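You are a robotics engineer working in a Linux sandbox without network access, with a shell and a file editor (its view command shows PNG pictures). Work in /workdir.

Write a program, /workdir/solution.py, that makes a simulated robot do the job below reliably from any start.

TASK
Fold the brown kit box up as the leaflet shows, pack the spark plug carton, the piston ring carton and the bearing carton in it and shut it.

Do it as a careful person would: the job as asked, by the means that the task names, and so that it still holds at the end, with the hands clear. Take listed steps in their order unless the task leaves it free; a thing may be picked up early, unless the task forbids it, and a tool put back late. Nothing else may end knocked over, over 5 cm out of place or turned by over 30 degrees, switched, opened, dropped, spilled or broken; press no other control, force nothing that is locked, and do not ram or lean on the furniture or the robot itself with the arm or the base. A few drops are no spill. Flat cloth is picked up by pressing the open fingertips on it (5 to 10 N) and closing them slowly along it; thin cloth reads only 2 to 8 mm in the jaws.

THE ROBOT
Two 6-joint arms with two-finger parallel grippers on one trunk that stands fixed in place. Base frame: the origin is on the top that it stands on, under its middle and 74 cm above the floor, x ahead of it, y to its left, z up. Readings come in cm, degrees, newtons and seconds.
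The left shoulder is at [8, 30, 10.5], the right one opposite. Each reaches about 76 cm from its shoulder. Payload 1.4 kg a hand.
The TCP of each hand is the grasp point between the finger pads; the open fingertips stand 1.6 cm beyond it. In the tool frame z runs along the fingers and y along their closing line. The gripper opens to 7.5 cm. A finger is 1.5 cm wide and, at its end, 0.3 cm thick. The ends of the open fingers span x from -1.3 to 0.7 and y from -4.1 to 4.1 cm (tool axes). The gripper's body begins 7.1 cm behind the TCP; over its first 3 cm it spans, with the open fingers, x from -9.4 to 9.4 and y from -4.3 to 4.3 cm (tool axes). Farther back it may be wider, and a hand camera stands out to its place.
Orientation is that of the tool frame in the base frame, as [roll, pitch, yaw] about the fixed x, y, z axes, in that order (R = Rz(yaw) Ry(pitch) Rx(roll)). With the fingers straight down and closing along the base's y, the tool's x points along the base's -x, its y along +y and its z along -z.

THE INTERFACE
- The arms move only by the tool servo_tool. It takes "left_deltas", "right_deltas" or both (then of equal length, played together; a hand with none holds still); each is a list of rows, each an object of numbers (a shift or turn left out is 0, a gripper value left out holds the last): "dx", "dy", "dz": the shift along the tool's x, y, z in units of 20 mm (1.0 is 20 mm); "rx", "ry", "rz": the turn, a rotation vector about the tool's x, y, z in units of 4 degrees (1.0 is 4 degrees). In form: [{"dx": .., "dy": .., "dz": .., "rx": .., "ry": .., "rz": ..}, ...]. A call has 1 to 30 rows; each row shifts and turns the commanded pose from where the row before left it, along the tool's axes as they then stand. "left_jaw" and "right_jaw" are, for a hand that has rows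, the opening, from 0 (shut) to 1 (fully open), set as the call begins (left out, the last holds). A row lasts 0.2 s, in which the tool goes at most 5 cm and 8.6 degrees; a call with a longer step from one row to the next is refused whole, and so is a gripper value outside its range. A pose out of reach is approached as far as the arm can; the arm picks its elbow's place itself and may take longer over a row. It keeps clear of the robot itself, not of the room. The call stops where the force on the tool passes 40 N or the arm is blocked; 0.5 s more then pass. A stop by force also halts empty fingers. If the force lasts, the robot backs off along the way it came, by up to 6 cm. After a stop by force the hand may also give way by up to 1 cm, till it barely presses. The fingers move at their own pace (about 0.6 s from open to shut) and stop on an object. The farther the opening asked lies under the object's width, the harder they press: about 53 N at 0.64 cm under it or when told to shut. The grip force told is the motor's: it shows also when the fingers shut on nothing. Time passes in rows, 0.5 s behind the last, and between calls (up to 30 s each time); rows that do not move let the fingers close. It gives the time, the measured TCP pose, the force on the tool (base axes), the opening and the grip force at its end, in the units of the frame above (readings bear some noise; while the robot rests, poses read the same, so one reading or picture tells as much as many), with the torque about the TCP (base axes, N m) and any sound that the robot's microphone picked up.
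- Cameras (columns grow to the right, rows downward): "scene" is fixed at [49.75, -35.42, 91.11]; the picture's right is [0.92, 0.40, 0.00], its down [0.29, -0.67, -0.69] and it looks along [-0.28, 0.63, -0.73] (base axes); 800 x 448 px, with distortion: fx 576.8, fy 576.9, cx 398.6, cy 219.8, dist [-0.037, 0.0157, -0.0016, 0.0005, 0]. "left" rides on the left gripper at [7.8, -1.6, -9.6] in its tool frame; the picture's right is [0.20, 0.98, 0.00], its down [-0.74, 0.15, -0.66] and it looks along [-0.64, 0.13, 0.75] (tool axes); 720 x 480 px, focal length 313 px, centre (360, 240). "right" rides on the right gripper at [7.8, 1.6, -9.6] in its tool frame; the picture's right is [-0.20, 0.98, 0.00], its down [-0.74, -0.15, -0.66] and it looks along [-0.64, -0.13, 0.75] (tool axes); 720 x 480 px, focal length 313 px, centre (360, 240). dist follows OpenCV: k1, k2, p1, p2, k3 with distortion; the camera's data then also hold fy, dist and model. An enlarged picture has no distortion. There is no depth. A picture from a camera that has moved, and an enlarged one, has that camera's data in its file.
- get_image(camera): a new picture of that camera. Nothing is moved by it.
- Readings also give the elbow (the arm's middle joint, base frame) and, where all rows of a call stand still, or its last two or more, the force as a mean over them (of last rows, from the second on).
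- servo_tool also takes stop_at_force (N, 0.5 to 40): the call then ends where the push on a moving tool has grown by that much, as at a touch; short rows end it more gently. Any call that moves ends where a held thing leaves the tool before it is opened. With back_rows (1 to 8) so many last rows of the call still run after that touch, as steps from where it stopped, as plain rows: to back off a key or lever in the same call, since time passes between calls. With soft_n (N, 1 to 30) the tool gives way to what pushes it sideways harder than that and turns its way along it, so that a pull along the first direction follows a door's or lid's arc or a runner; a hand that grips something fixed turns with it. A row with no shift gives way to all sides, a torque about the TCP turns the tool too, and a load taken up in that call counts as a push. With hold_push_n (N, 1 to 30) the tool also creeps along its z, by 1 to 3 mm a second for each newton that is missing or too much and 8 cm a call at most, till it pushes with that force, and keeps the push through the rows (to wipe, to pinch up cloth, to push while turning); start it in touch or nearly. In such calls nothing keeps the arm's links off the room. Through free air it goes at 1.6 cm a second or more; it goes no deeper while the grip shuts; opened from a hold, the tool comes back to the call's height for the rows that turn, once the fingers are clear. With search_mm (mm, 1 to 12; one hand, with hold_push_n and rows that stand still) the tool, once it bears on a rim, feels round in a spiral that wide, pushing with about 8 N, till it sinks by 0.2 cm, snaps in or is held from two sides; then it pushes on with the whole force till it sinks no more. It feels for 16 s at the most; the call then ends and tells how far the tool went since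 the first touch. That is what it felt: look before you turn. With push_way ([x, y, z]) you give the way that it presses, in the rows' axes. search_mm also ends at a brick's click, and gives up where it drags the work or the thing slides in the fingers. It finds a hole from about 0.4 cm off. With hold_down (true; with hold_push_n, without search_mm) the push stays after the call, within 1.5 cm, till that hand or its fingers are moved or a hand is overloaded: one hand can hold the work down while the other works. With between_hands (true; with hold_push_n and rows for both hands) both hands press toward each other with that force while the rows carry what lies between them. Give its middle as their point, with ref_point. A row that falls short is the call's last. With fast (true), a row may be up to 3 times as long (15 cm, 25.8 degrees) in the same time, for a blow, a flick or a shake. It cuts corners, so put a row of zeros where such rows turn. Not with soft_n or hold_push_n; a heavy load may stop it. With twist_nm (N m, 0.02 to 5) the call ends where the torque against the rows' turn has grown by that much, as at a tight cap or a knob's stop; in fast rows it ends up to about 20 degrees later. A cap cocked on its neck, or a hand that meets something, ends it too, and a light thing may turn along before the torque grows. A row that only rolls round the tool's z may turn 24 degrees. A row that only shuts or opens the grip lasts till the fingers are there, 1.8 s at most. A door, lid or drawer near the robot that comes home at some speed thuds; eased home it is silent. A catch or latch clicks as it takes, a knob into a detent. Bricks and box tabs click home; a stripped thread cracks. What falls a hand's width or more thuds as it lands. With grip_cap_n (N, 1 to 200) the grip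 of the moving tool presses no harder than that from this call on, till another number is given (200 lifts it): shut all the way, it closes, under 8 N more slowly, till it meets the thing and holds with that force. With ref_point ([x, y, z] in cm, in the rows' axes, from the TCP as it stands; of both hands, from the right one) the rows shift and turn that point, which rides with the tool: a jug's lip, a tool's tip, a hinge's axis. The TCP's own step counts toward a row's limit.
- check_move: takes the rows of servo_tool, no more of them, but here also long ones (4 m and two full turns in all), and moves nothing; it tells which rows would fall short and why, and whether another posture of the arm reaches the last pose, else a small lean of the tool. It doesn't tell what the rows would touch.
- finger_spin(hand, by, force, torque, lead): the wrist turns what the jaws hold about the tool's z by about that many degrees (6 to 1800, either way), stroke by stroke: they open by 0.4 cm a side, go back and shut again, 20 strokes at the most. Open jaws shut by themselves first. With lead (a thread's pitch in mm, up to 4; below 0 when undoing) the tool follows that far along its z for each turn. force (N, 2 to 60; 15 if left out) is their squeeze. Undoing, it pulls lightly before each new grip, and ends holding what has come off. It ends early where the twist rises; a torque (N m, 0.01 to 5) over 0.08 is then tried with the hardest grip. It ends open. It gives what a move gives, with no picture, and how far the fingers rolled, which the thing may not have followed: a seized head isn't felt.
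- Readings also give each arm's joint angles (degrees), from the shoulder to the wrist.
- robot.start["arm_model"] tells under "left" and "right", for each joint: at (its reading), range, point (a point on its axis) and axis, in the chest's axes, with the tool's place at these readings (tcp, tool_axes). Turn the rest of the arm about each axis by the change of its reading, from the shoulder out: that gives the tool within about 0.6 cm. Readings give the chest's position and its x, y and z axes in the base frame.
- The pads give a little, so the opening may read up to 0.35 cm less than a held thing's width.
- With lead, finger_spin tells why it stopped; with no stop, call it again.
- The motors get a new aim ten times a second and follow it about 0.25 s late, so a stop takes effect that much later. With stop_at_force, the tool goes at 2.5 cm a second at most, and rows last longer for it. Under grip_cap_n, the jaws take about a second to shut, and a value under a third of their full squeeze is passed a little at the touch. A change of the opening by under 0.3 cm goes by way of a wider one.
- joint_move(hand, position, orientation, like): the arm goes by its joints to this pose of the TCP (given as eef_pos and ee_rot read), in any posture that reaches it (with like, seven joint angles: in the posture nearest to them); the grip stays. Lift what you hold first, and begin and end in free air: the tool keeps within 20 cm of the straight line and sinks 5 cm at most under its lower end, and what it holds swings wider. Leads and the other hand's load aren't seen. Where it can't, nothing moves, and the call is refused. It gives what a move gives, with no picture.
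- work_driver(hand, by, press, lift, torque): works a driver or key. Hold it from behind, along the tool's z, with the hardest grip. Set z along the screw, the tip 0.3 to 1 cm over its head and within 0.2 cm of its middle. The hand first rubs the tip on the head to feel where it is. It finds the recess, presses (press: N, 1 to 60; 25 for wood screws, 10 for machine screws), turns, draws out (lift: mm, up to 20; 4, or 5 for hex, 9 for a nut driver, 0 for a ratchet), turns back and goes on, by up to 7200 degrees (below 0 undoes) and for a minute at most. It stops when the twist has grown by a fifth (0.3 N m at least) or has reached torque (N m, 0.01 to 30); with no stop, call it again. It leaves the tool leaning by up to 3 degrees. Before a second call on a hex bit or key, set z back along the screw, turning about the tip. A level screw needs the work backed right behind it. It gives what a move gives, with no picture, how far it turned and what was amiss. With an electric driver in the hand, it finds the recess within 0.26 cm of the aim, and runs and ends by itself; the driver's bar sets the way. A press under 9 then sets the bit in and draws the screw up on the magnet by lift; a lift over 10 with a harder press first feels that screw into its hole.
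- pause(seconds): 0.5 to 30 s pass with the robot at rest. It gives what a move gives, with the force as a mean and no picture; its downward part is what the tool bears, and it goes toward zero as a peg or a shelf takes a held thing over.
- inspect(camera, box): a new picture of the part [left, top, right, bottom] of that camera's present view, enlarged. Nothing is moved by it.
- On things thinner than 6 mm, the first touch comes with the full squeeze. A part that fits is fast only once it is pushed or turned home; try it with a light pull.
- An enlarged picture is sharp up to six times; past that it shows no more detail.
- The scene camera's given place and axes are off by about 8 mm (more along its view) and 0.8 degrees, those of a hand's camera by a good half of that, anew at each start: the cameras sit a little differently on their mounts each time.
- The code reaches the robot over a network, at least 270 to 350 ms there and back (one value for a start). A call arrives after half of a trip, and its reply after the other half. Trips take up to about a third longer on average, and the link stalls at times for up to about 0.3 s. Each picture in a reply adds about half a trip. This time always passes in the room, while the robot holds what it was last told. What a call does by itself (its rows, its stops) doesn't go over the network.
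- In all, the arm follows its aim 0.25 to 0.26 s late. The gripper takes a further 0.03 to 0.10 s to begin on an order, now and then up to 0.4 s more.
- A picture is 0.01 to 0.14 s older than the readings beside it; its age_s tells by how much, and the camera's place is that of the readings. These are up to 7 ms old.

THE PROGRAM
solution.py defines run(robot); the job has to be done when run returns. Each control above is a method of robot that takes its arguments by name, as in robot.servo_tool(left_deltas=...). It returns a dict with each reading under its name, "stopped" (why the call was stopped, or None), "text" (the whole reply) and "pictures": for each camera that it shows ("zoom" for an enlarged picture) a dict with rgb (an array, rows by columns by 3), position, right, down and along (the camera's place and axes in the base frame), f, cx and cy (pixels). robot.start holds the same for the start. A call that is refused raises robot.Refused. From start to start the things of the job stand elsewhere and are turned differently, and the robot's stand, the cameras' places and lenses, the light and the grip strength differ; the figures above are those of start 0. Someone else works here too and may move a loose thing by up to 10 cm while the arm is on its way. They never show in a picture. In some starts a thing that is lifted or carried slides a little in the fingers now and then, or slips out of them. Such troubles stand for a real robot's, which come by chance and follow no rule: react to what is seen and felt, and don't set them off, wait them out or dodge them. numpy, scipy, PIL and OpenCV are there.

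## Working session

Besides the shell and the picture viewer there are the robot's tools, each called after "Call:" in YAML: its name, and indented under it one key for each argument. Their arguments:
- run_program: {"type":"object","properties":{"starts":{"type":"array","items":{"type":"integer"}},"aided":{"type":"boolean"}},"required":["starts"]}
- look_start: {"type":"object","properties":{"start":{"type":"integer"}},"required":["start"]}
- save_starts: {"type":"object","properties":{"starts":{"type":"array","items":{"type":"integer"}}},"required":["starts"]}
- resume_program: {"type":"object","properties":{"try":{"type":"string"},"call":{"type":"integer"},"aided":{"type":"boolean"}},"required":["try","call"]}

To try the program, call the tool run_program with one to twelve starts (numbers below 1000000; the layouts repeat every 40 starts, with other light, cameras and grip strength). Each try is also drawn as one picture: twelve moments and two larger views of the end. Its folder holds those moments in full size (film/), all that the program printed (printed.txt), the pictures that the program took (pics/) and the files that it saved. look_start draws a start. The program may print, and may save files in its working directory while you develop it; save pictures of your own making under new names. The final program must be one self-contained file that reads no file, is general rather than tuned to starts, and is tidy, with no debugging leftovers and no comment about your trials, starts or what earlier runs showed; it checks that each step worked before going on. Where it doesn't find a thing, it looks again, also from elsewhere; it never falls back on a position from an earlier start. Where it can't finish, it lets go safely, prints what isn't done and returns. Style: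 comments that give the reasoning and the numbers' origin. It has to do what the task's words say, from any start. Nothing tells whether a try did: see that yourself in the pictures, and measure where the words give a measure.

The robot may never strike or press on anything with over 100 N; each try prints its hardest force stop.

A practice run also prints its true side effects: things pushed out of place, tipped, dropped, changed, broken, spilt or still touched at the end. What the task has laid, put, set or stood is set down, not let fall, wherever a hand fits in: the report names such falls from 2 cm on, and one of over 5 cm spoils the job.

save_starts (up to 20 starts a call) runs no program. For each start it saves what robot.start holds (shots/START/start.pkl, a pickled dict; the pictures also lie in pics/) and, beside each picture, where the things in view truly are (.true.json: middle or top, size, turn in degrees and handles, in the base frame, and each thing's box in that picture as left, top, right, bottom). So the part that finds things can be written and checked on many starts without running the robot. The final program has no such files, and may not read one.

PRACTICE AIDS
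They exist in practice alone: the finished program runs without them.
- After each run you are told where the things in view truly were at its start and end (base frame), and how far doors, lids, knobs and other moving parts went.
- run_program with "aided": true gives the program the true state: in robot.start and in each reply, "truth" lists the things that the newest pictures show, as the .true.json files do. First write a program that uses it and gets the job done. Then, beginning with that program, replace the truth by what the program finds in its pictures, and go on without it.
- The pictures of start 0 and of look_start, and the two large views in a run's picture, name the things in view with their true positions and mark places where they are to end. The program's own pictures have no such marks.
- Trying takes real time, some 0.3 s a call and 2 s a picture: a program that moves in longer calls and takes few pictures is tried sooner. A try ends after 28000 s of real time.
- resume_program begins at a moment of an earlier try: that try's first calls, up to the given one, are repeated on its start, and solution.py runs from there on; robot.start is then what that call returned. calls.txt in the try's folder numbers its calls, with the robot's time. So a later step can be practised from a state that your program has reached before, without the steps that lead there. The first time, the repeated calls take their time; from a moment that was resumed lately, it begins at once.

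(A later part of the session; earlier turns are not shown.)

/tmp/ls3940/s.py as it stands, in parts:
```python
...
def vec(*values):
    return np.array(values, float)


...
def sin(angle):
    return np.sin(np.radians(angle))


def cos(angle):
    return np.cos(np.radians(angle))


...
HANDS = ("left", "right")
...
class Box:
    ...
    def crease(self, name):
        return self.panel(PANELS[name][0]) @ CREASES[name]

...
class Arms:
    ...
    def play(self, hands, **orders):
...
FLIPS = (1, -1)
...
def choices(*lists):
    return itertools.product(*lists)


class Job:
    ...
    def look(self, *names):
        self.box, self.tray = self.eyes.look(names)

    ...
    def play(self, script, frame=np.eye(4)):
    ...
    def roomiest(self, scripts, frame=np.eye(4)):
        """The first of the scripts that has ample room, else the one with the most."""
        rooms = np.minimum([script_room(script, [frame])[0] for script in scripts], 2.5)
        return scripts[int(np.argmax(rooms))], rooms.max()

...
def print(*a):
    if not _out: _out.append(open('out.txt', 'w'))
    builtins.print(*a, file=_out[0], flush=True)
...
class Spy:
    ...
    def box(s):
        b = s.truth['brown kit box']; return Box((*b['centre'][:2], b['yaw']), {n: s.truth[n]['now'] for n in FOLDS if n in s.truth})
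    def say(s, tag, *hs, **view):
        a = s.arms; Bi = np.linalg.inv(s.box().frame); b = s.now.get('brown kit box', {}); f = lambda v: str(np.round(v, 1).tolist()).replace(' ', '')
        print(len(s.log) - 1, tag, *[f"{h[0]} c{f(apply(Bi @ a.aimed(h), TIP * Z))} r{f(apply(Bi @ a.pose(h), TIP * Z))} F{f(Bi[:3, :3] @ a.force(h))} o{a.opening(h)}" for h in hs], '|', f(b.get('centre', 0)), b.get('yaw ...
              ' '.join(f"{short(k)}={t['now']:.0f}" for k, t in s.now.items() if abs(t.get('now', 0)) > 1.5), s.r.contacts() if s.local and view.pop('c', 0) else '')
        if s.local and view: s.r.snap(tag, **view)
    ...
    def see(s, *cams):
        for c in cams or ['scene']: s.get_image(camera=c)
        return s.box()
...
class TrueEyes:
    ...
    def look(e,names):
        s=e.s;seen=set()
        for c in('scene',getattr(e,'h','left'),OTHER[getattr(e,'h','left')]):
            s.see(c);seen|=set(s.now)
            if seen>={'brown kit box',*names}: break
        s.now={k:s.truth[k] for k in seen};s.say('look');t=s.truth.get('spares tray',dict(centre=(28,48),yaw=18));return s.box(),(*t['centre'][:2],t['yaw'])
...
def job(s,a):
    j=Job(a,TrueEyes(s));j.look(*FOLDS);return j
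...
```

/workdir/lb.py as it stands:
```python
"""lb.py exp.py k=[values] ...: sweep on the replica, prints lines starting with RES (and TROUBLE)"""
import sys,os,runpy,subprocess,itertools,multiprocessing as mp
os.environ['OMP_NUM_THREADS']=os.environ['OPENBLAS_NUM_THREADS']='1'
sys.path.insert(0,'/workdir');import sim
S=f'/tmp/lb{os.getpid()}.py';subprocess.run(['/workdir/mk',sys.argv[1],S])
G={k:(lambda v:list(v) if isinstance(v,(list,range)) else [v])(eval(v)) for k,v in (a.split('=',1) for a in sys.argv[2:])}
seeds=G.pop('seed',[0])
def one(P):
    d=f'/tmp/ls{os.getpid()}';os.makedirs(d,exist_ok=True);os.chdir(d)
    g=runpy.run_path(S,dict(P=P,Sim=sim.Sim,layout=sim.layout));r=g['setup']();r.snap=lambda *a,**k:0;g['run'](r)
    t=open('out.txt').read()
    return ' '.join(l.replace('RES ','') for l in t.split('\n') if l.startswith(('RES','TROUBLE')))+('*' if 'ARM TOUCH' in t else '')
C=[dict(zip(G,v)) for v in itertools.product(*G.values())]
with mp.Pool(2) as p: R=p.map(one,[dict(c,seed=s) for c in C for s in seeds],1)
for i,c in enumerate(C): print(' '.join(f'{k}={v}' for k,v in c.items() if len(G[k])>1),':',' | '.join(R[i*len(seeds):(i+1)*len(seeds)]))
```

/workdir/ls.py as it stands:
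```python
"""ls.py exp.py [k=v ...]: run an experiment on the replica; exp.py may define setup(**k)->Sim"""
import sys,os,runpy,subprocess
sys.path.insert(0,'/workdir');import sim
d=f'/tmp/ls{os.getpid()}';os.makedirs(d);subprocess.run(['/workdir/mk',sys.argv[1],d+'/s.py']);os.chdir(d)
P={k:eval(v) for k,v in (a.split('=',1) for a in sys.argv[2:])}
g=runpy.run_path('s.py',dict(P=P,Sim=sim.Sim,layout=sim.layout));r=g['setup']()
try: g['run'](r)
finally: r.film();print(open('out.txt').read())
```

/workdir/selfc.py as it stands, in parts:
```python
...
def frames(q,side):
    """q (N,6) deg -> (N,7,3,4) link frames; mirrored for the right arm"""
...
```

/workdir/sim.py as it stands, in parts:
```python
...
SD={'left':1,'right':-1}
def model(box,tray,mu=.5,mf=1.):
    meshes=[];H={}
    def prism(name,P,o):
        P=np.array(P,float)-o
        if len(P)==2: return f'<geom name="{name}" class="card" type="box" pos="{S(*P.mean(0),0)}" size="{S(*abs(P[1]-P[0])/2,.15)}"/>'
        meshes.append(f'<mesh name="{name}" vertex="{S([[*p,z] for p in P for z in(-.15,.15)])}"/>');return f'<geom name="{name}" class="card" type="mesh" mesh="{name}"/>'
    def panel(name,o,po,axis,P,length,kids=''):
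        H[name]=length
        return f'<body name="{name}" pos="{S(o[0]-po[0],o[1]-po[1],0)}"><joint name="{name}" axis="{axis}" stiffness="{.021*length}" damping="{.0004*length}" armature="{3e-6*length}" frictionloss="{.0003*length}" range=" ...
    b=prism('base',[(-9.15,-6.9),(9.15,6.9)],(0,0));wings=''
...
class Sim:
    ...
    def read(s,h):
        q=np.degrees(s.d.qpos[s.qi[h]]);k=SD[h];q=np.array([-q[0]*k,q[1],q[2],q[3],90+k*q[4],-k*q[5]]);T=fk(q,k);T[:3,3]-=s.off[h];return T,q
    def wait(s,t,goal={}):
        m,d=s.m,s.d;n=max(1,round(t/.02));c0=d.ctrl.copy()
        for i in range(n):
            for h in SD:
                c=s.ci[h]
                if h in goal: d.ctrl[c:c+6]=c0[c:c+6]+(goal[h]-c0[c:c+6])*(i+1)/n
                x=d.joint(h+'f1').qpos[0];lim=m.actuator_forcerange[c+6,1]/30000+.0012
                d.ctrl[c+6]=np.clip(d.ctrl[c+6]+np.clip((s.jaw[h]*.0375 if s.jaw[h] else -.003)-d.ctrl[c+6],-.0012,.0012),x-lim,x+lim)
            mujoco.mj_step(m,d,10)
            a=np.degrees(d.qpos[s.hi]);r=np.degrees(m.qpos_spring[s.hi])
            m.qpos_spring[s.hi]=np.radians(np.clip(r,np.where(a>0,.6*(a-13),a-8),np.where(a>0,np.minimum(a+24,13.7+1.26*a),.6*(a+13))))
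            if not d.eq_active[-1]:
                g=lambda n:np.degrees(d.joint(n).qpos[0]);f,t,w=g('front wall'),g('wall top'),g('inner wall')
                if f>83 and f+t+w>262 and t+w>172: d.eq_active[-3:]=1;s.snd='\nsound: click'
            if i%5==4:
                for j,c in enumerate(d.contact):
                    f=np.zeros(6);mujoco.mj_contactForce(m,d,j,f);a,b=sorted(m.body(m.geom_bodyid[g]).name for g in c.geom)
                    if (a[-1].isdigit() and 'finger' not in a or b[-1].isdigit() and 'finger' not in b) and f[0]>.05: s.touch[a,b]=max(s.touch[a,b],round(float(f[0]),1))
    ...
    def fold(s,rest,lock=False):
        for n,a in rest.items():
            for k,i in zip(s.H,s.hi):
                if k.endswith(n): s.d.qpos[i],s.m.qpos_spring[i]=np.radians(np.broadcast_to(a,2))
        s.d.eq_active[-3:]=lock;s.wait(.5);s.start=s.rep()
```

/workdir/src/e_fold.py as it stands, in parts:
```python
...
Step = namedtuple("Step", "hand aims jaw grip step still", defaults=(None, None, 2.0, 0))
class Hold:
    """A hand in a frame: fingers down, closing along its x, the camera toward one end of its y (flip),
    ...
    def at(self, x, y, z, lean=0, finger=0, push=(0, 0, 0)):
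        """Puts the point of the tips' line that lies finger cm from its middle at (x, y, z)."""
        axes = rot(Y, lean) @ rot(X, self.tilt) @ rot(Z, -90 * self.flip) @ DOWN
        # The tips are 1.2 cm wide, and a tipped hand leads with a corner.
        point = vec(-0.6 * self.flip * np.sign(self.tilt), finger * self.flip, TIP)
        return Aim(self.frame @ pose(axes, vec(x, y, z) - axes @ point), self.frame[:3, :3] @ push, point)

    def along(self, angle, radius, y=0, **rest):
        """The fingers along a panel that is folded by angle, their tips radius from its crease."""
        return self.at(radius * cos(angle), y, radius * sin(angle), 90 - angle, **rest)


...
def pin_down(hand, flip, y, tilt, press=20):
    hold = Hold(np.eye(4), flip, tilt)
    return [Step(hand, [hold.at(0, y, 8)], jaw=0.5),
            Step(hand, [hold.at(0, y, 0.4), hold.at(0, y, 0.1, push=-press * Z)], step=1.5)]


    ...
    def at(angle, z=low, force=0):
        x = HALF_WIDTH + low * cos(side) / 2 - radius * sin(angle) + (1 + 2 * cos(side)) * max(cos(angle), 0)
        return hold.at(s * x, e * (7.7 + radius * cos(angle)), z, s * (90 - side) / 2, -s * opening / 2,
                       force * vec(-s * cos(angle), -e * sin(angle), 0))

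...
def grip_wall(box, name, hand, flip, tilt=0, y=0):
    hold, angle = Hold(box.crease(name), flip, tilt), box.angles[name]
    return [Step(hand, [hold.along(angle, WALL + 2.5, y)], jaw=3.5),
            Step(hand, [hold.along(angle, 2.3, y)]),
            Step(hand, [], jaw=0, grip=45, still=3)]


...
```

```bash
cd /workdir
sed -i 's/np.where(a>0,.6\*(a-13),a-8),np.where(a>0,np.minimum(a+24,13.7+1.26\*a),.6\*(a+13))/np.where(a>0,.58*(a-14),a-8),a+5/; s/stiffness="{.021\*length}"/stiffness="{kc*length}"/; s/def model(box,tray,mu=.5,mf=1.)/def model(box,tray,mu=.5,mf=1.,kc=.02)/' sim.py
cat > x/roll.py <<'EOF'
def setup():
    r=Sim((28,4,0),(30,60,0),err=P.get('err',0),seed=P.get('seed',0),mu=P.get('mu',.5),kc=P.get('kc',.02));r.fold({'side':P.get('side',72),'ear':P.get('ear',75),'front wall':P.get('fw',22)});return r
def roll(box,hand,flip,tilt=0):
    k=Hold(box.crease('front wall'),flip,tilt);a0=box.angles['front wall'];w=P.get('w',5.);g=P.get('g',1)
    A=lambda x,z,lean,w,fx=0,fz=0:k.at(x,0,z,lean,-w/2,g*vec(fx,0,fz))
    arc=lambda a,r,f:A(r*cos(a),r*sin(a),52,0,-f*sin(a),f*cos(a))
    ex,ez=11*cos(a0),11*sin(a0)
    return [Step(hand,[A(ex+2,7,52,0)],jaw=0.),
      Step(hand,[A(ex+2,ez-2,52,0),A(ex-1.5,ez-2,52,0)]),
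      Step(hand,[arc(a0+5,9.7,1),arc(45,9.5,1.5)]),Step(hand,[arc(65,9,2.5),arc(80,8.7,3)]),
      Step(hand,[A(0,8.3,45,w,-4,-1)],jaw=w,step=.7),
      Step(hand,[A(-1.5,7.3,40,w,-5,-3)]),
      Step(hand,[A(-2.7,5.8,35,w,-6,-6)]),
      Step(hand,[A(-3.2,4.2,25,w,-6,-6)]),
      Step(hand,[A(-3.2,2.9,15,w,-5,-6)]),
      Step(hand,[A(-1.5,2.5,10,2.5,-4,-4)],jaw=2.5,grip=30,still=1),
      Step(hand,[A(-.8,2.3,0,1,-3,-3)],jaw=0.6,grip=30,still=2),
      Step(hand,[A(-1.8,2.3,0,3)],jaw=3,still=2),Step(hand,[A(-1.8,9,0,3)])]
def exp(s,a):
    j=job(s,a);j.eyes.verbose=1;j.eyes.view=dict(az=-8,el=14,at=(0,-6,5),dist=48,c=1);b=j.box.at((0,0,0))
    sc,room=j.roomiest([pin_down('left',f,2,-35,25)+roll(b,'right',f2) for f in FLIPS for f2 in FLIPS],j.box.frame);print(room)
    j.play(sc,j.box.frame);b=s.see();print('RES',*['%.0f'%b.angles[n] for n in('front wall','wall top','inner wall','left side','right side','left front ear','right front ear')])
    if s.local: del s.r.frames[:3]
EOF
python3 ls.py x/roll.py | sed "s/'base.left finger-*1': [0-9.]*,* *//g; s/right finger-1/A/g; s/right finger1/B/g; s/[lr]be=[0-9]* //g" | cut -c1-330
```

```text
1 look | [28.0,4.0,0.1] 0  rs=72 fw=22 ls=72 rfe=75 lfe=75 
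2.5
2   step l c[-0.0,1.5,8.3] r[-0.0,1.5,8.5] F[4.5,-1.8,2.9] o0.5 | [28.0,4.0,0.1] 0  lfe=75 ls=72 rfe=75 rs=72 fw=22 {}
3   step l c[-5.8,8.8,-5.1] r[-0.5,1.9,0.6] F[1.5,1.1,32.3] o0.5 | [28.0,4.0,0.1] 0  lfe=75 ls=72 rfe=75 rs=72 fw=22 {}
4   step r c[0.0,-19.1,7.2] r[-0.2,-19.1,7.3] F[0.8,-0.1,3.4] o-0.02 | [28.0,4.0,0.1] 0  lfe=75 ls=72 rfe=75 rs=72 fw=22 {}
5   step r c[0.0,-15.6,2.3] r[-0.2,-15.7,2.3] F[6.1,-4.4,0.8] o-0.02 | [28.0,4.0,0.1] 0  lfe=75 ls=72 rfe=75 rs=72 fw=24 {'inner wall/B': 0.4}
6   step r c[-0.0,-13.3,7.4] r[0.3,-13.6,6.9] F[0.2,-1.5,-4.7] o-0.02 | [28.0,4.0,0.1] 0  lfe=75 ls=72 rfe=75 rs=72 iw=8 wt=9 fw=42 {'inner wall/B': 1.3}
7   step r c[0.0,-7.8,9.5] r[0.2,-8.4,9.0] F[-3.7,-5.8,-0.1] o-0.02 | [28.0,4.0,0.1] 0  lfe=80 ls=70 rfe=80 rs=70 iw=17 wt=24 fw=66 {'inner wall/B': 2.6}
8   step r c[0.1,-8.0,7.0] r[0.2,-8.2,7.2] F[-4.8,-4.7,0.2] o5.0 | [28.0,4.0,0.1] 0  lfe=81 ls=70 rfe=81 rs=70 iw=27 wt=34 fw=68 {'inner wall/B': 2.9}
9   step r c[0.1,-6.7,5.7] r[0.2,-6.6,6.4] F[-3.3,-6.0,1.9] o5.0 | [28.0,4.0,0.1] 0  lfe=86 ls=70 rfe=86 rs=70 iw=34 wt=40 fw=74 {'inner wall/left front ear': 2.3, 'inner wall/right front ear': 3.4, 'inner wall/B': 5.2}
10   step r c[0.1,-5.9,3.5] r[0.2,-5.3,6.4] F[-5.1,-10.5,11.3] o5.04 | [27.9,4.0,0.1] 0  lfe=101 ls=71 rfe=102 rs=71 iw=32 wt=33 fw=88 {'inner wall/left front ear': 3.2, 'inner wall/right front ear': 3.3, 'front wall/A': 7.9, 'inner wall/B': 4.5}
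11   step r c[0.4,-5.0,2.6] r[0.3,-4.3,6.0] F[-5.0,-11.9,13.8] o5.03 | [27.9,4.0,0.1] -1  lfe=116 ls=74 rfe=116 rs=74 iw=33 wt=30 fw=98 {'front wall/left front ear': 8.0, 'inner wall/left front ear': 10.5, 'front wall/right front ear': 8.0, 'inner wall/right front ear': 10.4, 'front wall/A': 6.4, 'inner wall/B': 8.1}
12   step r c[0.6,-4.8,1.7] r[0.4,-4.3,5.8] F[-5.1,-14.3,16.5] o4.99 | [27.8,4.0,0.1] -1  lfe=118 ls=75 rfe=119 rs=75 iw=41 wt=30 fw=98 {'front wall/left front ear': 26.7, 'inner wall/left front ear': 44.6, 'front wall/right front ear': 12.2, 'inner wall/right front ear': 19.1, 'inner wall/B': 20.3}
13   step r c[0.8,-4.9,2.1] r[0.3,-4.3,5.9] F[-4.6,-12.1,14.3] o4.33 | [27.8,3.9,0.1] -1  lfe=117 ls=75 rfe=118 rs=75 iw=55 wt=21 fw=98 {'front wall/left front ear': 24.6, 'inner wall/left front ear': 58.1, 'front wall/right front ear': 20.2, 'inner wall/right front ear': 36.9, 'front wall/A': 24.8, 'inner wall/B': 33.6}
14   step r c[0.8,-4.9,2.1] r[0.2,-4.1,6.4] F[-4.2,-9.0,16.8] o0.62 | [27.8,4.0,0.1] -1  lfe=118 ls=76 rfe=119 rs=76 iw=41 wt=33 fw=97 {'front wall/left front ear': 7.9, 'inner wall/left front ear': 10.6, 'front wall/right front ear': 7.0, 'inner wall/right front ear': 17.3, 'inner wall/B': 12.9, 'inner wall/A': 6.7}
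15   step r c[0.3,-6.5,2.5] r[0.2,-5.2,6.2] F[-0.3,-2.3,15.8] o2.99 | [27.8,3.9,0.1] -1  lfe=118 ls=76 rfe=119 rs=76 iw=43 wt=33 fw=96 {'front wall/left front ear': 3.7, 'inner wall/left front ear': 12.0, 'front wall/right front ear': 3.4, 'inner wall/right front ear': 11.4, 'inner wall/B': 15.9}
16   step r c[0.3,-6.5,9.1] r[0.5,-7.4,9.5] F[-3.8,-6.3,-3.6] o2.99 | [27.8,3.9,0.1] -1  lfe=82 ls=72 rfe=82 rs=72 iw=34 wt=28 fw=70 {'inner wall/B': 1.2}
RES 70 28 34 72 72 82 82
clock 24.599999999997245
```

View /workdir/v/a.png

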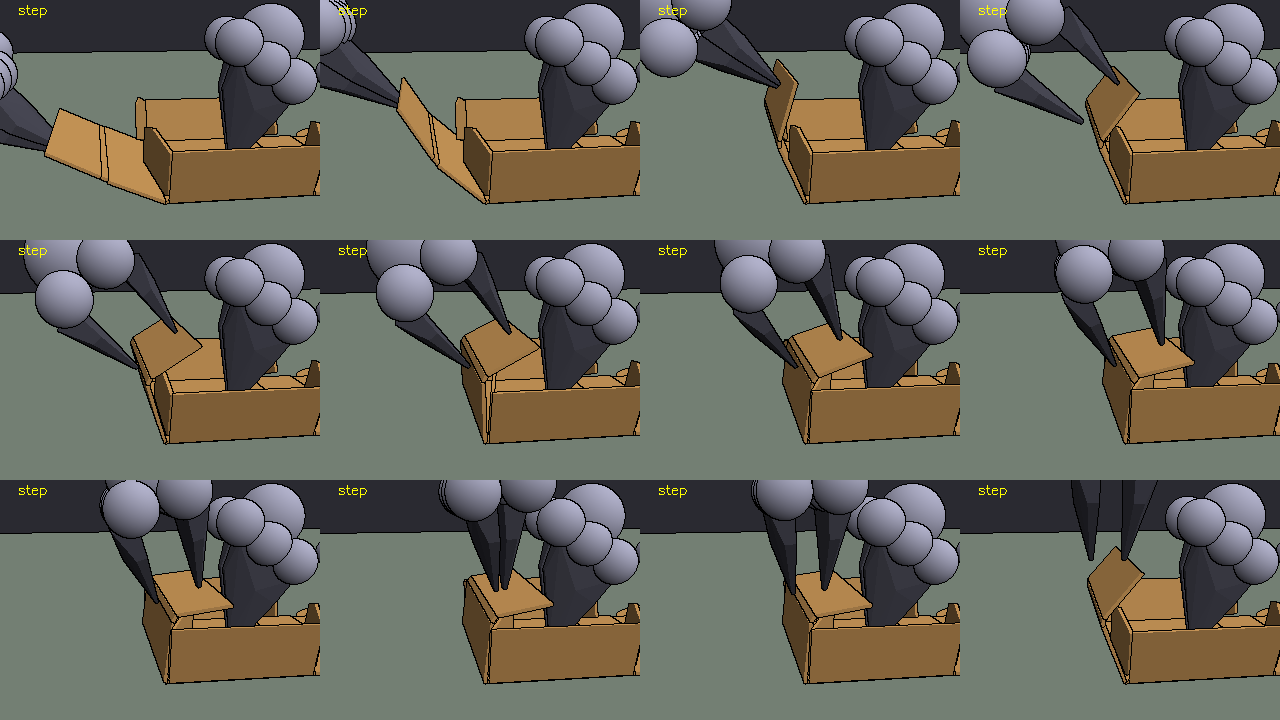

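```bash
cd /workdir; python3 - <<'EOF'
s=open('x/roll.py').read()
a=s.index('def roll');b=s.index('def exp')
s=s[:a]+'''def roll(box,hand,flip,tilt=0):
    k=Hold(box.crease('front wall'),flip,tilt);a0=box.angles['front wall'];w=P.get('w',6.);g=P.get('g',1)
    A=lambda x,z,lean,w,fx=0,fz=0:k.at(x,0,z,lean,-w/2,g*vec(fx,0,fz))
    arc=lambda a,r,f,l=52,w=0:A(r*cos(a),r*sin(a),l,w,-f*sin(a),f*cos(a))
    ex,ez=11*cos(a0),11*sin(a0)
    return [Step(hand,[A(ex+2,7,52,0)],jaw=0.),
      Step(hand,[A(ex+2,ez-2,52,0),A(ex-1.5,ez-2,52,0),arc(a0+5,9.7,1),arc(45,9.5,1.5),arc(62,8.5,2),arc(66,4.3,4),arc(90,4.3,7)]),
      Step(hand,[arc(60,6,0),arc(42,11,0)]),
      Step(hand,[arc(42,11,0,45,w)],jaw=w,still=1),
      Step(hand,[arc(50,9.7,.5,45,w),arc(65,9.7,1.5,45,w),arc(80,9.3,2.5,45,w)]),
      Step(hand,[A(-.5,8.3,42,w,-3,-1.5),A(-2,7,35,w,-3.5,-3)]),
      Step(hand,[A(-3.2,5.3,30,w,-4,-5)]),
      Step(hand,[A(-3.6,3.8,22,w,-4,-6)]),
      Step(hand,[A(-3.4,2.6,15,w,-4,-6)]),
      Step(hand,[A(-1.7,2.3,10,2.5,-4,-4)],jaw=2.5,grip=30,still=1),
      Step(hand,[A(-.8,2.3,0,1,-3,-3)],jaw=0.6,grip=30,still=2),
      Step(hand,[A(-1.8,2.3,0,3)],jaw=3,still=2),Step(hand,[A(-1.8,9,0,3),A(6,13,20,3)])]
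'''+s[b:]
s=s.replace("'right side','left front ear','right front ear'","'left front ear'").replace("frames[:3]","frames[:3]")
open('x/roll.py','w').write(s)
EOF
cat > fl <<'EOF'
#!/bin/bash
sed "s/'base.left finger-*1': [0-9.]*,* *//g; s/right finger-1/B/g; s/right finger1/A/g; s/[lr]be=[0-9]* //g; s/inner wall/iw/g; s/front wall/fw/g; s/wall top/wt/g; s/left front ear/lfe/g; s/right front ear/rfe/g; s/'//g; s/  step . c\[[^]]*\]//" | cut -c1-260
EOF
chmod +x fl; python3 ls.py x/roll.py ear=55 | ./fl | tail -n +6;  python3 lb.py x/roll.py ear=[40,55,70] side=[64,74,84] mu=[.4,.8]
```

```text
5  r[0.1,-5.7,7.2] F[-3.7,-9.3,6.5] o-0.02 | [28.1,4.0,0.1] 0  lfe=95 ls=69 rfe=94 rs=69 iw=41 wt=49 fw=68 {iw/lfe: 2.1, iw/rfe: 2.1, iw/B: 7.4}
6  r[0.3,-15.0,7.6] F[-1.1,3.4,-3.8] o-0.02 | [28.0,4.0,0.1] 0  lfe=56 ls=66 rfe=56 rs=66 iw=18 wt=23 fw=32 {}
7  r[-0.1,-17.2,5.3] F[-5.6,2.8,-1.3] o6.0 | [28.0,4.0,0.1] 0  lfe=56 ls=66 rfe=56 rs=66 iw=18 wt=23 fw=32 {}
8  r[-0.3,-10.6,7.2] F[-4.6,-4.7,-0.8] o5.99 | [28.0,4.0,0.1] 0  lfe=67 ls=59 rfe=67 rs=59 iw=28 wt=35 fw=52 {fw/lfe: 0.6, fw/rfe: 0.6, iw/A: 1.4}
9  r[-0.1,-6.8,6.2] F[-4.7,-7.2,3.5] o6.0 | [28.0,4.0,0.1] 0  lfe=90 ls=64 rfe=90 rs=65 iw=39 wt=44 fw=70 {iw/lfe: 3.8, iw/rfe: 6.3, iw/A: 7.1}
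10  r[-0.2,-5.0,5.6] F[-4.5,-7.6,8.1] o6.01 | [28.1,4.0,0.1] 0  lfe=114 ls=66 rfe=113 rs=67 iw=39 wt=42 fw=84 {iw/lfe: 7.1, iw/rfe: 9.6, iw/A: 9.6}
11  r[-0.2,-4.3,5.3] F[-5.7,-9.4,12.1] o6.04 | [28.1,4.0,0.1] 0  lfe=127 ls=70 rfe=127 rs=71 iw=39 wt=40 fw=93 {iw/lfe: 9.5, iw/rfe: 10.4, fw/B: 3.6, iw/A: 11.1}
12  r[-0.2,-3.8,5.0] F[-5.8,-9.6,13.8] o6.05 | [28.1,4.0,0.1] 0  lfe=137 ls=75 rfe=137 rs=75 iw=40 wt=39 fw=98 {fw/lfe: 7.5, iw/lfe: 8.2, fw/rfe: 7.2, iw/rfe: 27.5, fw/B: 3.1, iw/A: 17.4}
13  r[-0.2,-3.6,5.1] F[-5.7,-11.1,10.1] o5.79 | [28.1,4.0,0.1] 0  lfe=139 ls=76 rfe=138 rs=75 iw=51 wt=28 fw=100 {fw/lfe: 20.1, iw/lfe: 13.5, fw/rfe: 18.7, iw/rfe: 51.1, fw/B: 22.6, iw/A: 30.3}
14  r[-0.2,-3.5,5.6] F[-5.4,-10.5,11.2] o5.34 | [28.1,4.0,0.1] 0  lfe=139 ls=76 rfe=138 rs=75 iw=54 wt=26 fw=100 {fw/lfe: 16.8, iw/lfe: 12.4, fw/rfe: 16.6, iw/rfe: 37.7, fw/B: 27.1, iw/A: 25.4}
15  r[-0.2,-3.8,5.6] F[-1.7,-2.0,10.2] o5.0 | [28.2,3.9,0.1] 0  lfe=139 ls=75 rfe=138 rs=76 iw=54 wt=27 fw=99 {fw/lfe: 7.9, iw/lfe: 13.9, fw/rfe: 9.4, iw/rfe: 31.4, fw/B: 26.1, iw/A: 26.3}
16  r[-0.5,-14.4,12.8] F[4.3,2.6,3.9] o3.0 | [28.3,3.9,0.1] 1  lfe=73 ls=65 rfe=72 rs=65 iw=24 wt=23 fw=49 {}
RES 49 23 24 65 73
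clock 28.599999999995028

ear=40 side=64 mu=0.4 : 51 20 26 56 80
ear=40 side=64 mu=0.8 : 59 16 23 32 76
ear=40 side=74 mu=0.4 : 50 20 26 56 80
ear=40 side=74 mu=0.8 : 58 16 24 30 77
ear=40 side=84 mu=0.4 : 49 21 26 58 80
ear=40 side=84 mu=0.8 : 57 19 11 45 76
ear=55 side=64 mu=0.4 : 49 23 25 65 73
ear=55 side=64 mu=0.8 : 56 16 13 52 79
ear=55 side=74 mu=0.4 : 9 32 25 66 56
ear=55 side=74 mu=0.8 : 55 19 15 55 78
ear=55 side=84 mu=0.4 : 8 33 26 68 55
ear=55 side=84 mu=0.8 : 55 20 16 57 78
ear=70 side=64 mu=0.4 : 8 35 27 64 70
ear=70 side=64 mu=0.8 : 54 22 19 63 75
ear=70 side=74 mu=0.4 : 7 36 27 74 70
ear=70 side=74 mu=0.8 : 7 35 29 74 70
ear=70 side=84 mu=0.4 : 4 38 33 82 70
ear=70 side=84 mu=0.8 : 5 36 31 81 70
```

```bash
cd /workdir; cat > x/r4.py <<'EOF'
def setup():
    r=Sim((23.9,-10,40),(28.5,48,18));r.fold({'side':74});return r
def exp(s,a):
    j=job(s,a);n='right side'
    for top,hold in((146,0),(146,0),(146,25),(156,0),(164,0),(170,0)):
        b=j.box.at((0,0,0))
        def sc(h,f,t):
            k=Hold(b.crease(n),f,t)
            return grip_wall(b,n,h,f,t)+[Step(h,[k.along(v,2.1,push=-(v-80)/12*Z) for v in np.linspace(80,top,8)],still=1+hold),Step(h,[k.along(v,2.4) for v in np.linspace(top,105,5)]),Step(h,[k.along(95,3)],jaw=4,still=1),Step(h,[k.along(90,8)])]
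        script,room=j.roomiest([sc(*w) for w in choices(HANDS,FLIPS,(0,-20,20))],j.box.frame)
        j.eyes.note=lambda st:(setattr(j.eyes,'h',st.hand),st is script[3] and (s.see(st.hand),s.say(f'top{top} M{np.linalg.norm(s.last[st.hand+"_ft_torque"]):.2f}',st.hand)))
        j.play(script,j.box.frame);j.look(n)
EOF
python3 ls.py x/r4.py | cut -c1-220 | tail -5; ./mk x/r4.py
```

```text
30 look | [21.8,-12.5,0.1] 40  rfe=-7 rs=75 ls=74 rbe=-7 
  ! 32 ['right hand out of reach', 'TIGHT right row 11 q[31. 33. 77. 88. 72. 80.] joint,reach,own [-0.1  7.6 17.1] apart 24.7']
TROUBLE a pose was out of reach
clock 54.04000000002008
```

Call:
resume_program:
  try: "027_start15"
  call: 64
  aided: true

```text
start 15: the program ran to its end; ended at 211 s after 35 calls; force stops 0; side effects: kit tray was pushed out of place; kit box right side is still touched; picture: runs/029_start15/film.png
truly, at the start (base frame, cm): brown kit box middle [27.0, -10.2, 0.2], turned 138.0 degrees; spark plug carton middle [29.8, 34.4, 1.5], turned 13.0 degrees; brown kit box inside top [26.8, -10.3, 0.3], turned 138.0 degrees; piston ring carton middle [31.6, 26.9, 1.3], turned 13.0 degrees; bearing carton middle [33.6, 18.7, 1.4], turned 13.0 degrees; spares tray middle [31.7, 26.5, 0.5], turned 13.0 degrees; brown kit box left back ear middle [29.3, -25.2, 0.2], turned to 0.0 degrees (shut 90.0, open 0.0); brown kit box left side middle [35.7, -18.2, 0.2], turned to -0.0 degrees (shut 90.0, open 0.0); brown kit box left lid wing middle [22.1, -31.4, 0.2], turned to 0.0 degrees (shut 90.0, open 0.0); brown kit box left front ear middle [42.1, -11.1, 0.2], turned to -0.0 degrees (shut 90.0, open 0.0); brown kit box back wall middle [20.5, -17.3, 0.2], turned to -0.0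 degrees (shut 90.0, open 0.0); brown kit box lid middle [14.4, -24.0, 0.2], turned to 0.0 degrees (shut 90.0, open 0.0); brown kit box front wall middle [33.4, -3.1, 0.2], turned to -0.0 degrees (shut 90.0, open 0.0); brown kit box inner wall middle [37.4, 1.3, 0.2], turned to 0.0 degrees (shut 90.0, open 0.0); brown kit box right front ear middle [24.6, 4.7, 0.2], turned to -0.0 degrees (shut 90.0, open 0.0); brown kit box wall top middle [35.4, -0.9, 0.2], turned to -0.0 degrees (shut 90.0, open 0.0)
truly, at the end (base frame, cm): brown kit box middle [21.8, -11.1, 0.2], turned 38.0 degrees; spark plug carton middle [26.0, 55.6, 1.5], turned 18.0 degrees; brown kit box inside top [21.7, -10.9, 0.3], turned 38.0 degrees; piston ring carton middle [28.4, 48.2, 1.3], turned 18.0 degrees; bearing carton middle [30.9, 40.2, 1.4], turned 18.0 degrees; brown kit box right side middle [27.3, -6.7, 1.7], turned to 143.6 degrees (shut 90.0, open 0.0); brown kit box right back ear middle [21.8, 0.9, 2.2], turned to -11.6 degrees (shut 90.0, open 0.0); brown kit box right front ear middle [33.5, -14.0, 2.2], turned to -11.6 degrees (shut 90.0, open 0.0); brown kit box back wall middle [15.9, -3.5, 0.2], turned to 0.0 degrees (shut 90.0, open 0.0); brown kit box front wall middle [27.7, -18.6, 0.2], turned to 0.2 degrees (shut 90.0, open 0.0); brown kit box wall top middle [29.6, -21.0, 0.2], turned to 0.1 degrees (shut 90.0, open 0.0); brown kit box left side middle [14.0, -17.2, 2.7], turned to 73.7 degrees (shut 90.0, open 0.0); brown kit box inner wall middle [31.4, -23.3, 0.2], turned to 0.0 degrees (shut 90.0, open 0.0); brown kit box left back ear middle [8.1, -9.7, 2.7], turned to -0.8 degrees (shut 90.0, open 0.0); brown kit box left front ear middle [19.9, -24.7, 2.7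], turned to -0.9 degrees (shut 90.0, open 0.0); brown kit box lid middle [10.3, 3.6, 0.2], turned to -0.0 degrees (shut 90.0, open 0.0)
truly, parts that move: brown kit box left back ear turns from 90 (shut) to 0 (open) degrees: 0 at the start, -9.3 to 0.5 on the way, -0.8 at the end; brown kit box left side turns from 90 (shut) to 0 (open) degrees: -0 at the start, -0 to 141.6 on the way, 73.7 at the end; brown kit box left lid wing turns from 90 (shut) to 0 (open) degrees: 0 at the start, 0 to 0.1 on the way, 0.1 at the end; brown kit box left front ear turns from 90 (shut) to 0 (open) degrees: -0 at the start, -9.2 to 0.2 on the way, -0.9 at the end; brown kit box back wall turns from 90 (shut) to 0 (open) degrees: -0 at the start, -1.1 to 0.5 on the way, 0 at the end; brown kit box lid turns from 90 (shut) to 0 (open) degrees: 0 at the start, -0.1 to 0.2 on the way, -0 at the end; brown kit box front wall turns from 90 (shut) to 0 (open) degrees: -0 at the start, -0 to 0.9 on the way, 0.2 at the end; brown kit box inner wall turns from 90 (shut) to 0 (open) degrees: 0 at the start, 0 to 0 on the way, 0 at the end
```

```bash
cd /workdir; ./pr | cut -c1-220
```

```text
3 look | [23.9,-10.0,0.2] 40.0  rs=74 ls=74 
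8 top146 M0.62 l c[7.0,-0.2,-1.2] r[7.1,-0.5,1.7] F[0.8,0.3,6.5] o0.23 | [23.3,-10.2,0.2] 39.0  rs=142 rbe=-9 rfe=-9 ls=74 
12 look | [23.4,-10.3,0.2] 39.0  rs=80 ls=74 
17 top146 M0.66 l c[7.1,-0.3,-1.2] r[7.2,-0.6,1.7] F[-0.7,1.9,6.5] o0.23 | [22.7,-10.5,0.2] 38.0  rs=142 rbe=-9 rfe=-9 ls=74 
21 look | [22.8,-10.5,0.2] 39.0  rs=82 ls=74 
27 top146 M0.44 l c[7.0,-0.1,-1.2] r[7.1,-0.4,1.7] F[0.5,1.5,6.2] o0.22 | [22.3,-10.8,0.2] 38.0  rs=143 rbe=-14 rfe=-14 ls=74 
31 look | [22.4,-10.8,0.2] 39.0  rs=85 ls=74 
  ! 35 ["left hand out of reach, approached as far as the arm can: row 15 (row 15: the arm would meet the robot's body; short by 0.4 cm and 3.0 degrees)"]
TROUBLE a pose was out of reach
clock 210.5
```

```bash
cd /workdir; sed -i 's/for top,hold in(.*/for top,hold in((125,0),(125,10),(125,30),(125,30),(140,30)):/; s/still=1+hold/still=1/; s/st is script\[3\] and (s.see/st is script[3] and (hold and s.pause(seconds=hold),s.see/; s/,j.box.frame);j.look(n)/,j.box.frame);j.look(n)/' x/r4.py; sed -i 's/k.along(v,2.1,push=-(v-80)\/12\*Z)/k.along(v,2.1,push=vec(1.2,0,-(v-80)\/12))/' x/r4.py; ./mk x/r4.py
```

```text
(no output)
```

Call:
resume_program:
  try: "027_start15"
  call: 64
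  aided: true

```text
start 15: the program ran to its end; ended at 324 s after 52 calls; force stops 0; side effects: kit tray was pushed out of place; picture: runs/030_start15/film.png
truly, at the start (base frame, cm): brown kit box middle [27.0, -10.2, 0.2], turned 138.0 degrees; spark plug carton middle [29.8, 34.4, 1.5], turned 13.0 degrees; brown kit box inside top [26.8, -10.3, 0.3], turned 138.0 degrees; piston ring carton middle [31.6, 26.9, 1.3], turned 13.0 degrees; bearing carton middle [33.6, 18.7, 1.4], turned 13.0 degrees; spares tray middle [31.7, 26.5, 0.5], turned 13.0 degrees; brown kit box left back ear middle [29.3, -25.2, 0.2], turned to 0.0 degrees (shut 90.0, open 0.0); brown kit box left side middle [35.7, -18.2, 0.2], turned to -0.0 degrees (shut 90.0, open 0.0); brown kit box left lid wing middle [22.1, -31.4, 0.2], turned to 0.0 degrees (shut 90.0, open 0.0); brown kit box left front ear middle [42.1, -11.1, 0.2], turned to -0.0 degrees (shut 90.0, open 0.0); brown kit box back wall middle [20.5, -17.3, 0.2], turned to -0.0 degrees (shut 90.0, open 0.0); brown kit box lid middle [14.4, -24.0, 0.2], turned to 0.0 degrees (shut 90.0, open 0.0); brown kit box front wall middle [33.4, -3.1, 0.2], turned to -0.0 degrees (shut 90.0, open 0.0); brown kit box inner wall middle [37.4, 1.3, 0.2], turned to 0.0 degrees (shut 90.0, open 0.0); brown kit box right front ear middle [24.6, 4.7, 0.2], turned to -0.0 degrees (shut 90.0, open 0.0); brown kit box wall top middle [35.4, -0.9, 0.2], turned to -0.0 degrees (shut 90.0, open 0.0)
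truly, at the end (base frame, cm): brown kit box middle [20.5, -11.6, 0.2], turned 35.0 degrees; spark plug carton middle [26.0, 55.6, 1.5], turned 18.0 degrees; brown kit box inside top [20.4, -11.4, 0.3], turned 35.0 degrees; piston ring carton middle [28.4, 48.2, 1.3], turned 18.0 degrees; bearing carton middle [30.9, 40.2, 1.4], turned 18.0 degrees; brown kit box right side middle [28.3, -6.1, 2.8], turned to 82.3 degrees (shut 90.0, open 0.0); brown kit box right back ear middle [22.8, 1.7, 2.8], turned to -1.0 degrees (shut 90.0, open 0.0); brown kit box back wall middle [15.0, -3.8, 0.2], turned to -0.0 degrees (shut 90.0, open 0.0); brown kit box front wall middle [26.1, -19.4, 0.2], turned to 0.0 degrees (shut 90.0, open 0.0); brown kit box wall top middle [27.8, -21.8, 0.2], turned to 0.1 degrees (shut 90.0, open 0.0); brown kit box inner wall middle [29.5, -24.2, 0.2], turned to 0.0 degrees (shut 90.0, open 0.0); brown kit box left side middle [12.5, -17.3, 2.7], turned to 73.8 degrees (shut 90.0, open 0.0); brown kit box right lid wing middle [18.3, 10.0, 0.2], turned to 0.1 degrees (shut 90.0, open 0.0); brown kit box left back ear middle [6.9, -9.6, 2.7], turned to -0.8 degrees (shut 90.0, open 0.0); brown kit box left front ear middle [17.9, -25.1, 2.7], turned to -0.8 degrees (shut 90.0, open 0.0); brown kit box lid middle [9.8, 3.6, 0.2], turned to 0.0 degrees (shut 90.0, open 0.0)
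truly, parts that move: brown kit box left back ear turns from 90 (shut) to 0 (open) degrees: 0 at the start, -0.9 to 0 on the way, -0.8 at the end; brown kit box left side turns from 90 (shut) to 0 (open) degrees: -0 at the start, -0 to 74 on the way, 73.8 at the end; brown kit box left lid wing turns from 90 (shut) to 0 (open) degrees: 0 at the start, 0 to 0 on the way, 0 at the end; brown kit box left front ear turns from 90 (shut) to 0 (open) degrees: -0 at the start, -0.9 to -0 on the way, -0.8 at the end; brown kit box back wall turns from 90 (shut) to 0 (open) degrees: -0 at the start, -0.1 to 0.5 on the way, -0 at the end; brown kit box lid turns from 90 (shut) to 0 (open) degrees: 0 at the start, 0 to 0.1 on the way, 0 at the end; brown kit box front wall turns from 90 (shut) to 0 (open) degrees: -0 at the start, -0 to 0.8 on the way, 0 at the end; brown kit box inner wall turns from 90 (shut) to 0 (open) degrees: 0 at the start, 0 to 0 on the way, 0 at the end
```

```bash
cd /workdir; ./pr | cut -c1-220
```

```text
3 look | [23.9,-10.0,0.2] 40.0  ls=74 rs=74 
8 top125 M0.18 l c[8.1,-0.1,0.8] r[8.0,-0.5,2.4] F[0.0,1.3,2.8] o0.2 | [23.6,-9.8,0.2] 39.0  rs=125 ls=74 
12 look | [23.2,-10.3,0.2] 39.0  ls=74 rs=74 
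18 top125 M0.27 l c[8.0,-0.2,0.8] r[7.7,-0.7,2.4] F[-1.8,-1.9,3.7] o0.2 | [23.0,-10.0,0.2] 39.0  rs=125 ls=74 
22 look | [22.5,-10.6,0.2] 38.0  ls=74 rs=74 
28 top125 M0.14 l c[8.0,-0.2,0.8] r[7.8,-0.6,2.5] F[-0.9,-0.5,3.5] o0.2 | [22.3,-10.4,0.2] 38.0  rs=125 ls=74 
32 look | [21.8,-11.0,0.2] 37.0  ls=74 rs=74 
38 top125 M0.15 l c[8.0,-0.1,0.8] r[7.8,-0.4,2.4] F[0.9,2.7,3.3] o0.2 | [21.6,-10.7,0.2] 36.0  rs=125 ls=74 
42 look | [21.1,-11.3,0.2] 36.0  ls=74 rs=74 
48 top140 M0.18 l c[7.1,-0.1,-0.4] r[7.2,-0.3,1.9] F[1.6,2.4,4.7] o0.22 | [21.0,-11.1,0.2] 35.0  rs=139 rbe=-7 rfe=-7 ls=74 
52 look | [20.5,-11.6,0.2] 35.0  ls=74 rs=82 
clock 323.6
```

```bash
cd /workdir
python3 - <<'EOF'
s=open('sim.py').read()
a=s.index("            m.qpos_spring[s.hi]=np.radians(np.clip");b=s.index("            if not d.eq_active")
s=s[:a]+"""            tg=a*(.41+.0013*a);r=r+np.maximum(np.minimum(a-8,tg)-r,0)*.01
            m.qpos_spring[s.hi]=np.radians(np.clip(r,np.minimum(a-8,.88*tg),a+5))
"""+s[b:]
s=s.replace("mu=.5,mf","mu=.4,mf")
open('sim.py','w').write(s)
s=open('x/roll.py').read()
a=s.index('    return [Step(hand,[A(ex+2,7');b=s.index('      Step(hand,[A(-.5,8.3')
s=s[:a]+'''    return [Step(hand,[A(ex+2,7,52,0)],jaw=0.),
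      Step(hand,[A(ex+2,ez-2,52,0),A(ex-1.5,ez-2,52,0),arc(a0+5,9.7,1),arc(48,9.7,1.5)]),
      Step(hand,[arc(48,9.7,1.5,45,w)],jaw=w,step=.8),
      Step(hand,[arc(65,9.7,1.5,45,w),arc(80,9.3,2.5,45,w)]),
'''+s[b:]
open('x/roll.py','w').write(s)
EOF
python3 ls.py x/roll.py ear=78 side=82 | ./fl | tail -n +6;  python3 lb.py x/roll.py ear=[70,85] side=[76,80,84] mu=[.4,.8]
```

```text
5  r[0.2,-13.4,7.4] F[-0.2,-1.5,-4.8] o-0.02 | [28.0,4.0,0.1] 0  lfe=79 ls=81 rfe=79 rs=81 iw=8 wt=12 fw=42 {iw/A: 1.2}
6  r[0.1,-15.3,5.6] F[-6.0,0.8,-0.7] o5.99 | [28.0,4.0,0.1] 0  lfe=79 ls=81 rfe=79 rs=81 iw=15 wt=17 fw=39 {iw/A: 1.5}
7  r[0.1,-10.7,7.1] F[-3.9,-5.2,-0.9] o5.99 | [28.0,4.0,0.1] 0  lfe=83 ls=80 rfe=83 rs=80 iw=22 wt=27 fw=60 {iw/A: 2.0}
8  r[0.2,-7.0,5.5] F[-4.1,-5.9,1.2] o6.0 | [28.0,4.0,0.1] 0  lfe=86 ls=80 rfe=86 rs=80 iw=40 wt=47 fw=73 {iw/A: 3.8}
9  r[0.1,-5.8,4.1] F[-3.9,-6.3,3.1] o6.0 | [28.0,4.0,0.1] 0  lfe=89 ls=84 rfe=89 rs=84 iw=48 wt=55 fw=82 {iw/lfe: 0.4, fw/rfe: 0.3, iw/rfe: 0.6, iw/A: 4.4}
10  r[0.1,-5.1,3.0] F[-4.1,-6.2,3.7] o6.0 | [28.0,4.0,0.1] 0  lfe=89 ls=86 rfe=89 rs=86 iw=55 wt=60 fw=86 {lfe/wt: 1.7, iw/lfe: 1.6, fw/rfe: 0.4, rfe/wt: 1.8, iw/rfe: 1.6, iw/A: 4.4}
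  ! 11 ["ARM TOUCH {(iw, right6): 0.3}"]
11  r[0.2,-6.3,1.0] F[-1.2,-4.3,1.3] o6.01 | [28.0,4.0,0.1] 0  lfe=83 ls=83 rfe=83 rs=83 iw=26 wt=29 fw=53 {B/wt: 1.0, iw/right6: 0.4}
  ! 12 ["ARM TOUCH {(iw, right6): 14.7}"]
12  r[0.2,-7.0,1.7] F[-4.3,-10.0,1.3] o2.54 | [28.1,4.0,0.1] 0  lfe=86 ls=81 rfe=86 rs=80 iw=12 wt=11 fw=71 {fw/B: 0.8, B/wt: 6.1, iw/right6: 9.8}
  ! 13 ["ARM TOUCH {(iw, right6): 10.7}"]
13  r[0.2,-7.3,1.9] F[-4.0,-10.2,-0.4] o0.66 | [28.1,4.0,0.1] 0  lfe=89 ls=80 rfe=89 rs=80 wt=6 fw=86 {fw/lfe: 0.3, fw/rfe: 0.3, fw/A: 1.7, fw/B: 2.7, B/wt: 2.5, iw/right6: 5.6, iw/B: 1.7}
  ! 14 ["ARM TOUCH {(iw, right6): 5.8}"]
14  r[0.1,-7.6,1.9] F[-0.9,-2.9,-3.3] o3.01 | [28.1,4.0,0.1] 0  lfe=86 ls=81 rfe=86 rs=81 iw=14 wt=20 fw=70 {B/wt: 1.1, iw/right6: 0.9}
  ! 15 ["ARM TOUCH {(iw, right6): 1.4}"]
15  r[-0.0,-14.4,12.8] F[4.3,2.7,3.9] o3.0 | [28.1,3.9,0.1] 0  lfe=79 ls=81 rfe=79 rs=81 iw=6 wt=9 fw=42 {}
RES 42 9 6 81 79
clock 25.43999999999678

ear=70 side=76 mu=0.4 : 41 10 7 75 72*
ear=70 side=76 mu=0.8 : 51 19 23 73 75
ear=70 side=80 mu=0.4 : 40 10 7 79 75*
ear=70 side=80 mu=0.8 : 50 19 25 76 76
ear=70 side=84 mu=0.4 : 40 9 7 81 77*
ear=70 side=84 mu=0.8 : 49 20 27 78 78
ear=85 side=76 mu=0.4 : 43 7 8 76 86*
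ear=85 side=76 mu=0.8 : 50 20 30 76 86
ear=85 side=80 mu=0.4 : 43 7 8 80 86*
ear=85 side=80 mu=0.8 : 49 22 34 81 86
ear=85 side=84 mu=0.4 : 42 7 7 84 86*
ear=85 side=84 mu=0.8 : 47 24 47 84 85
```

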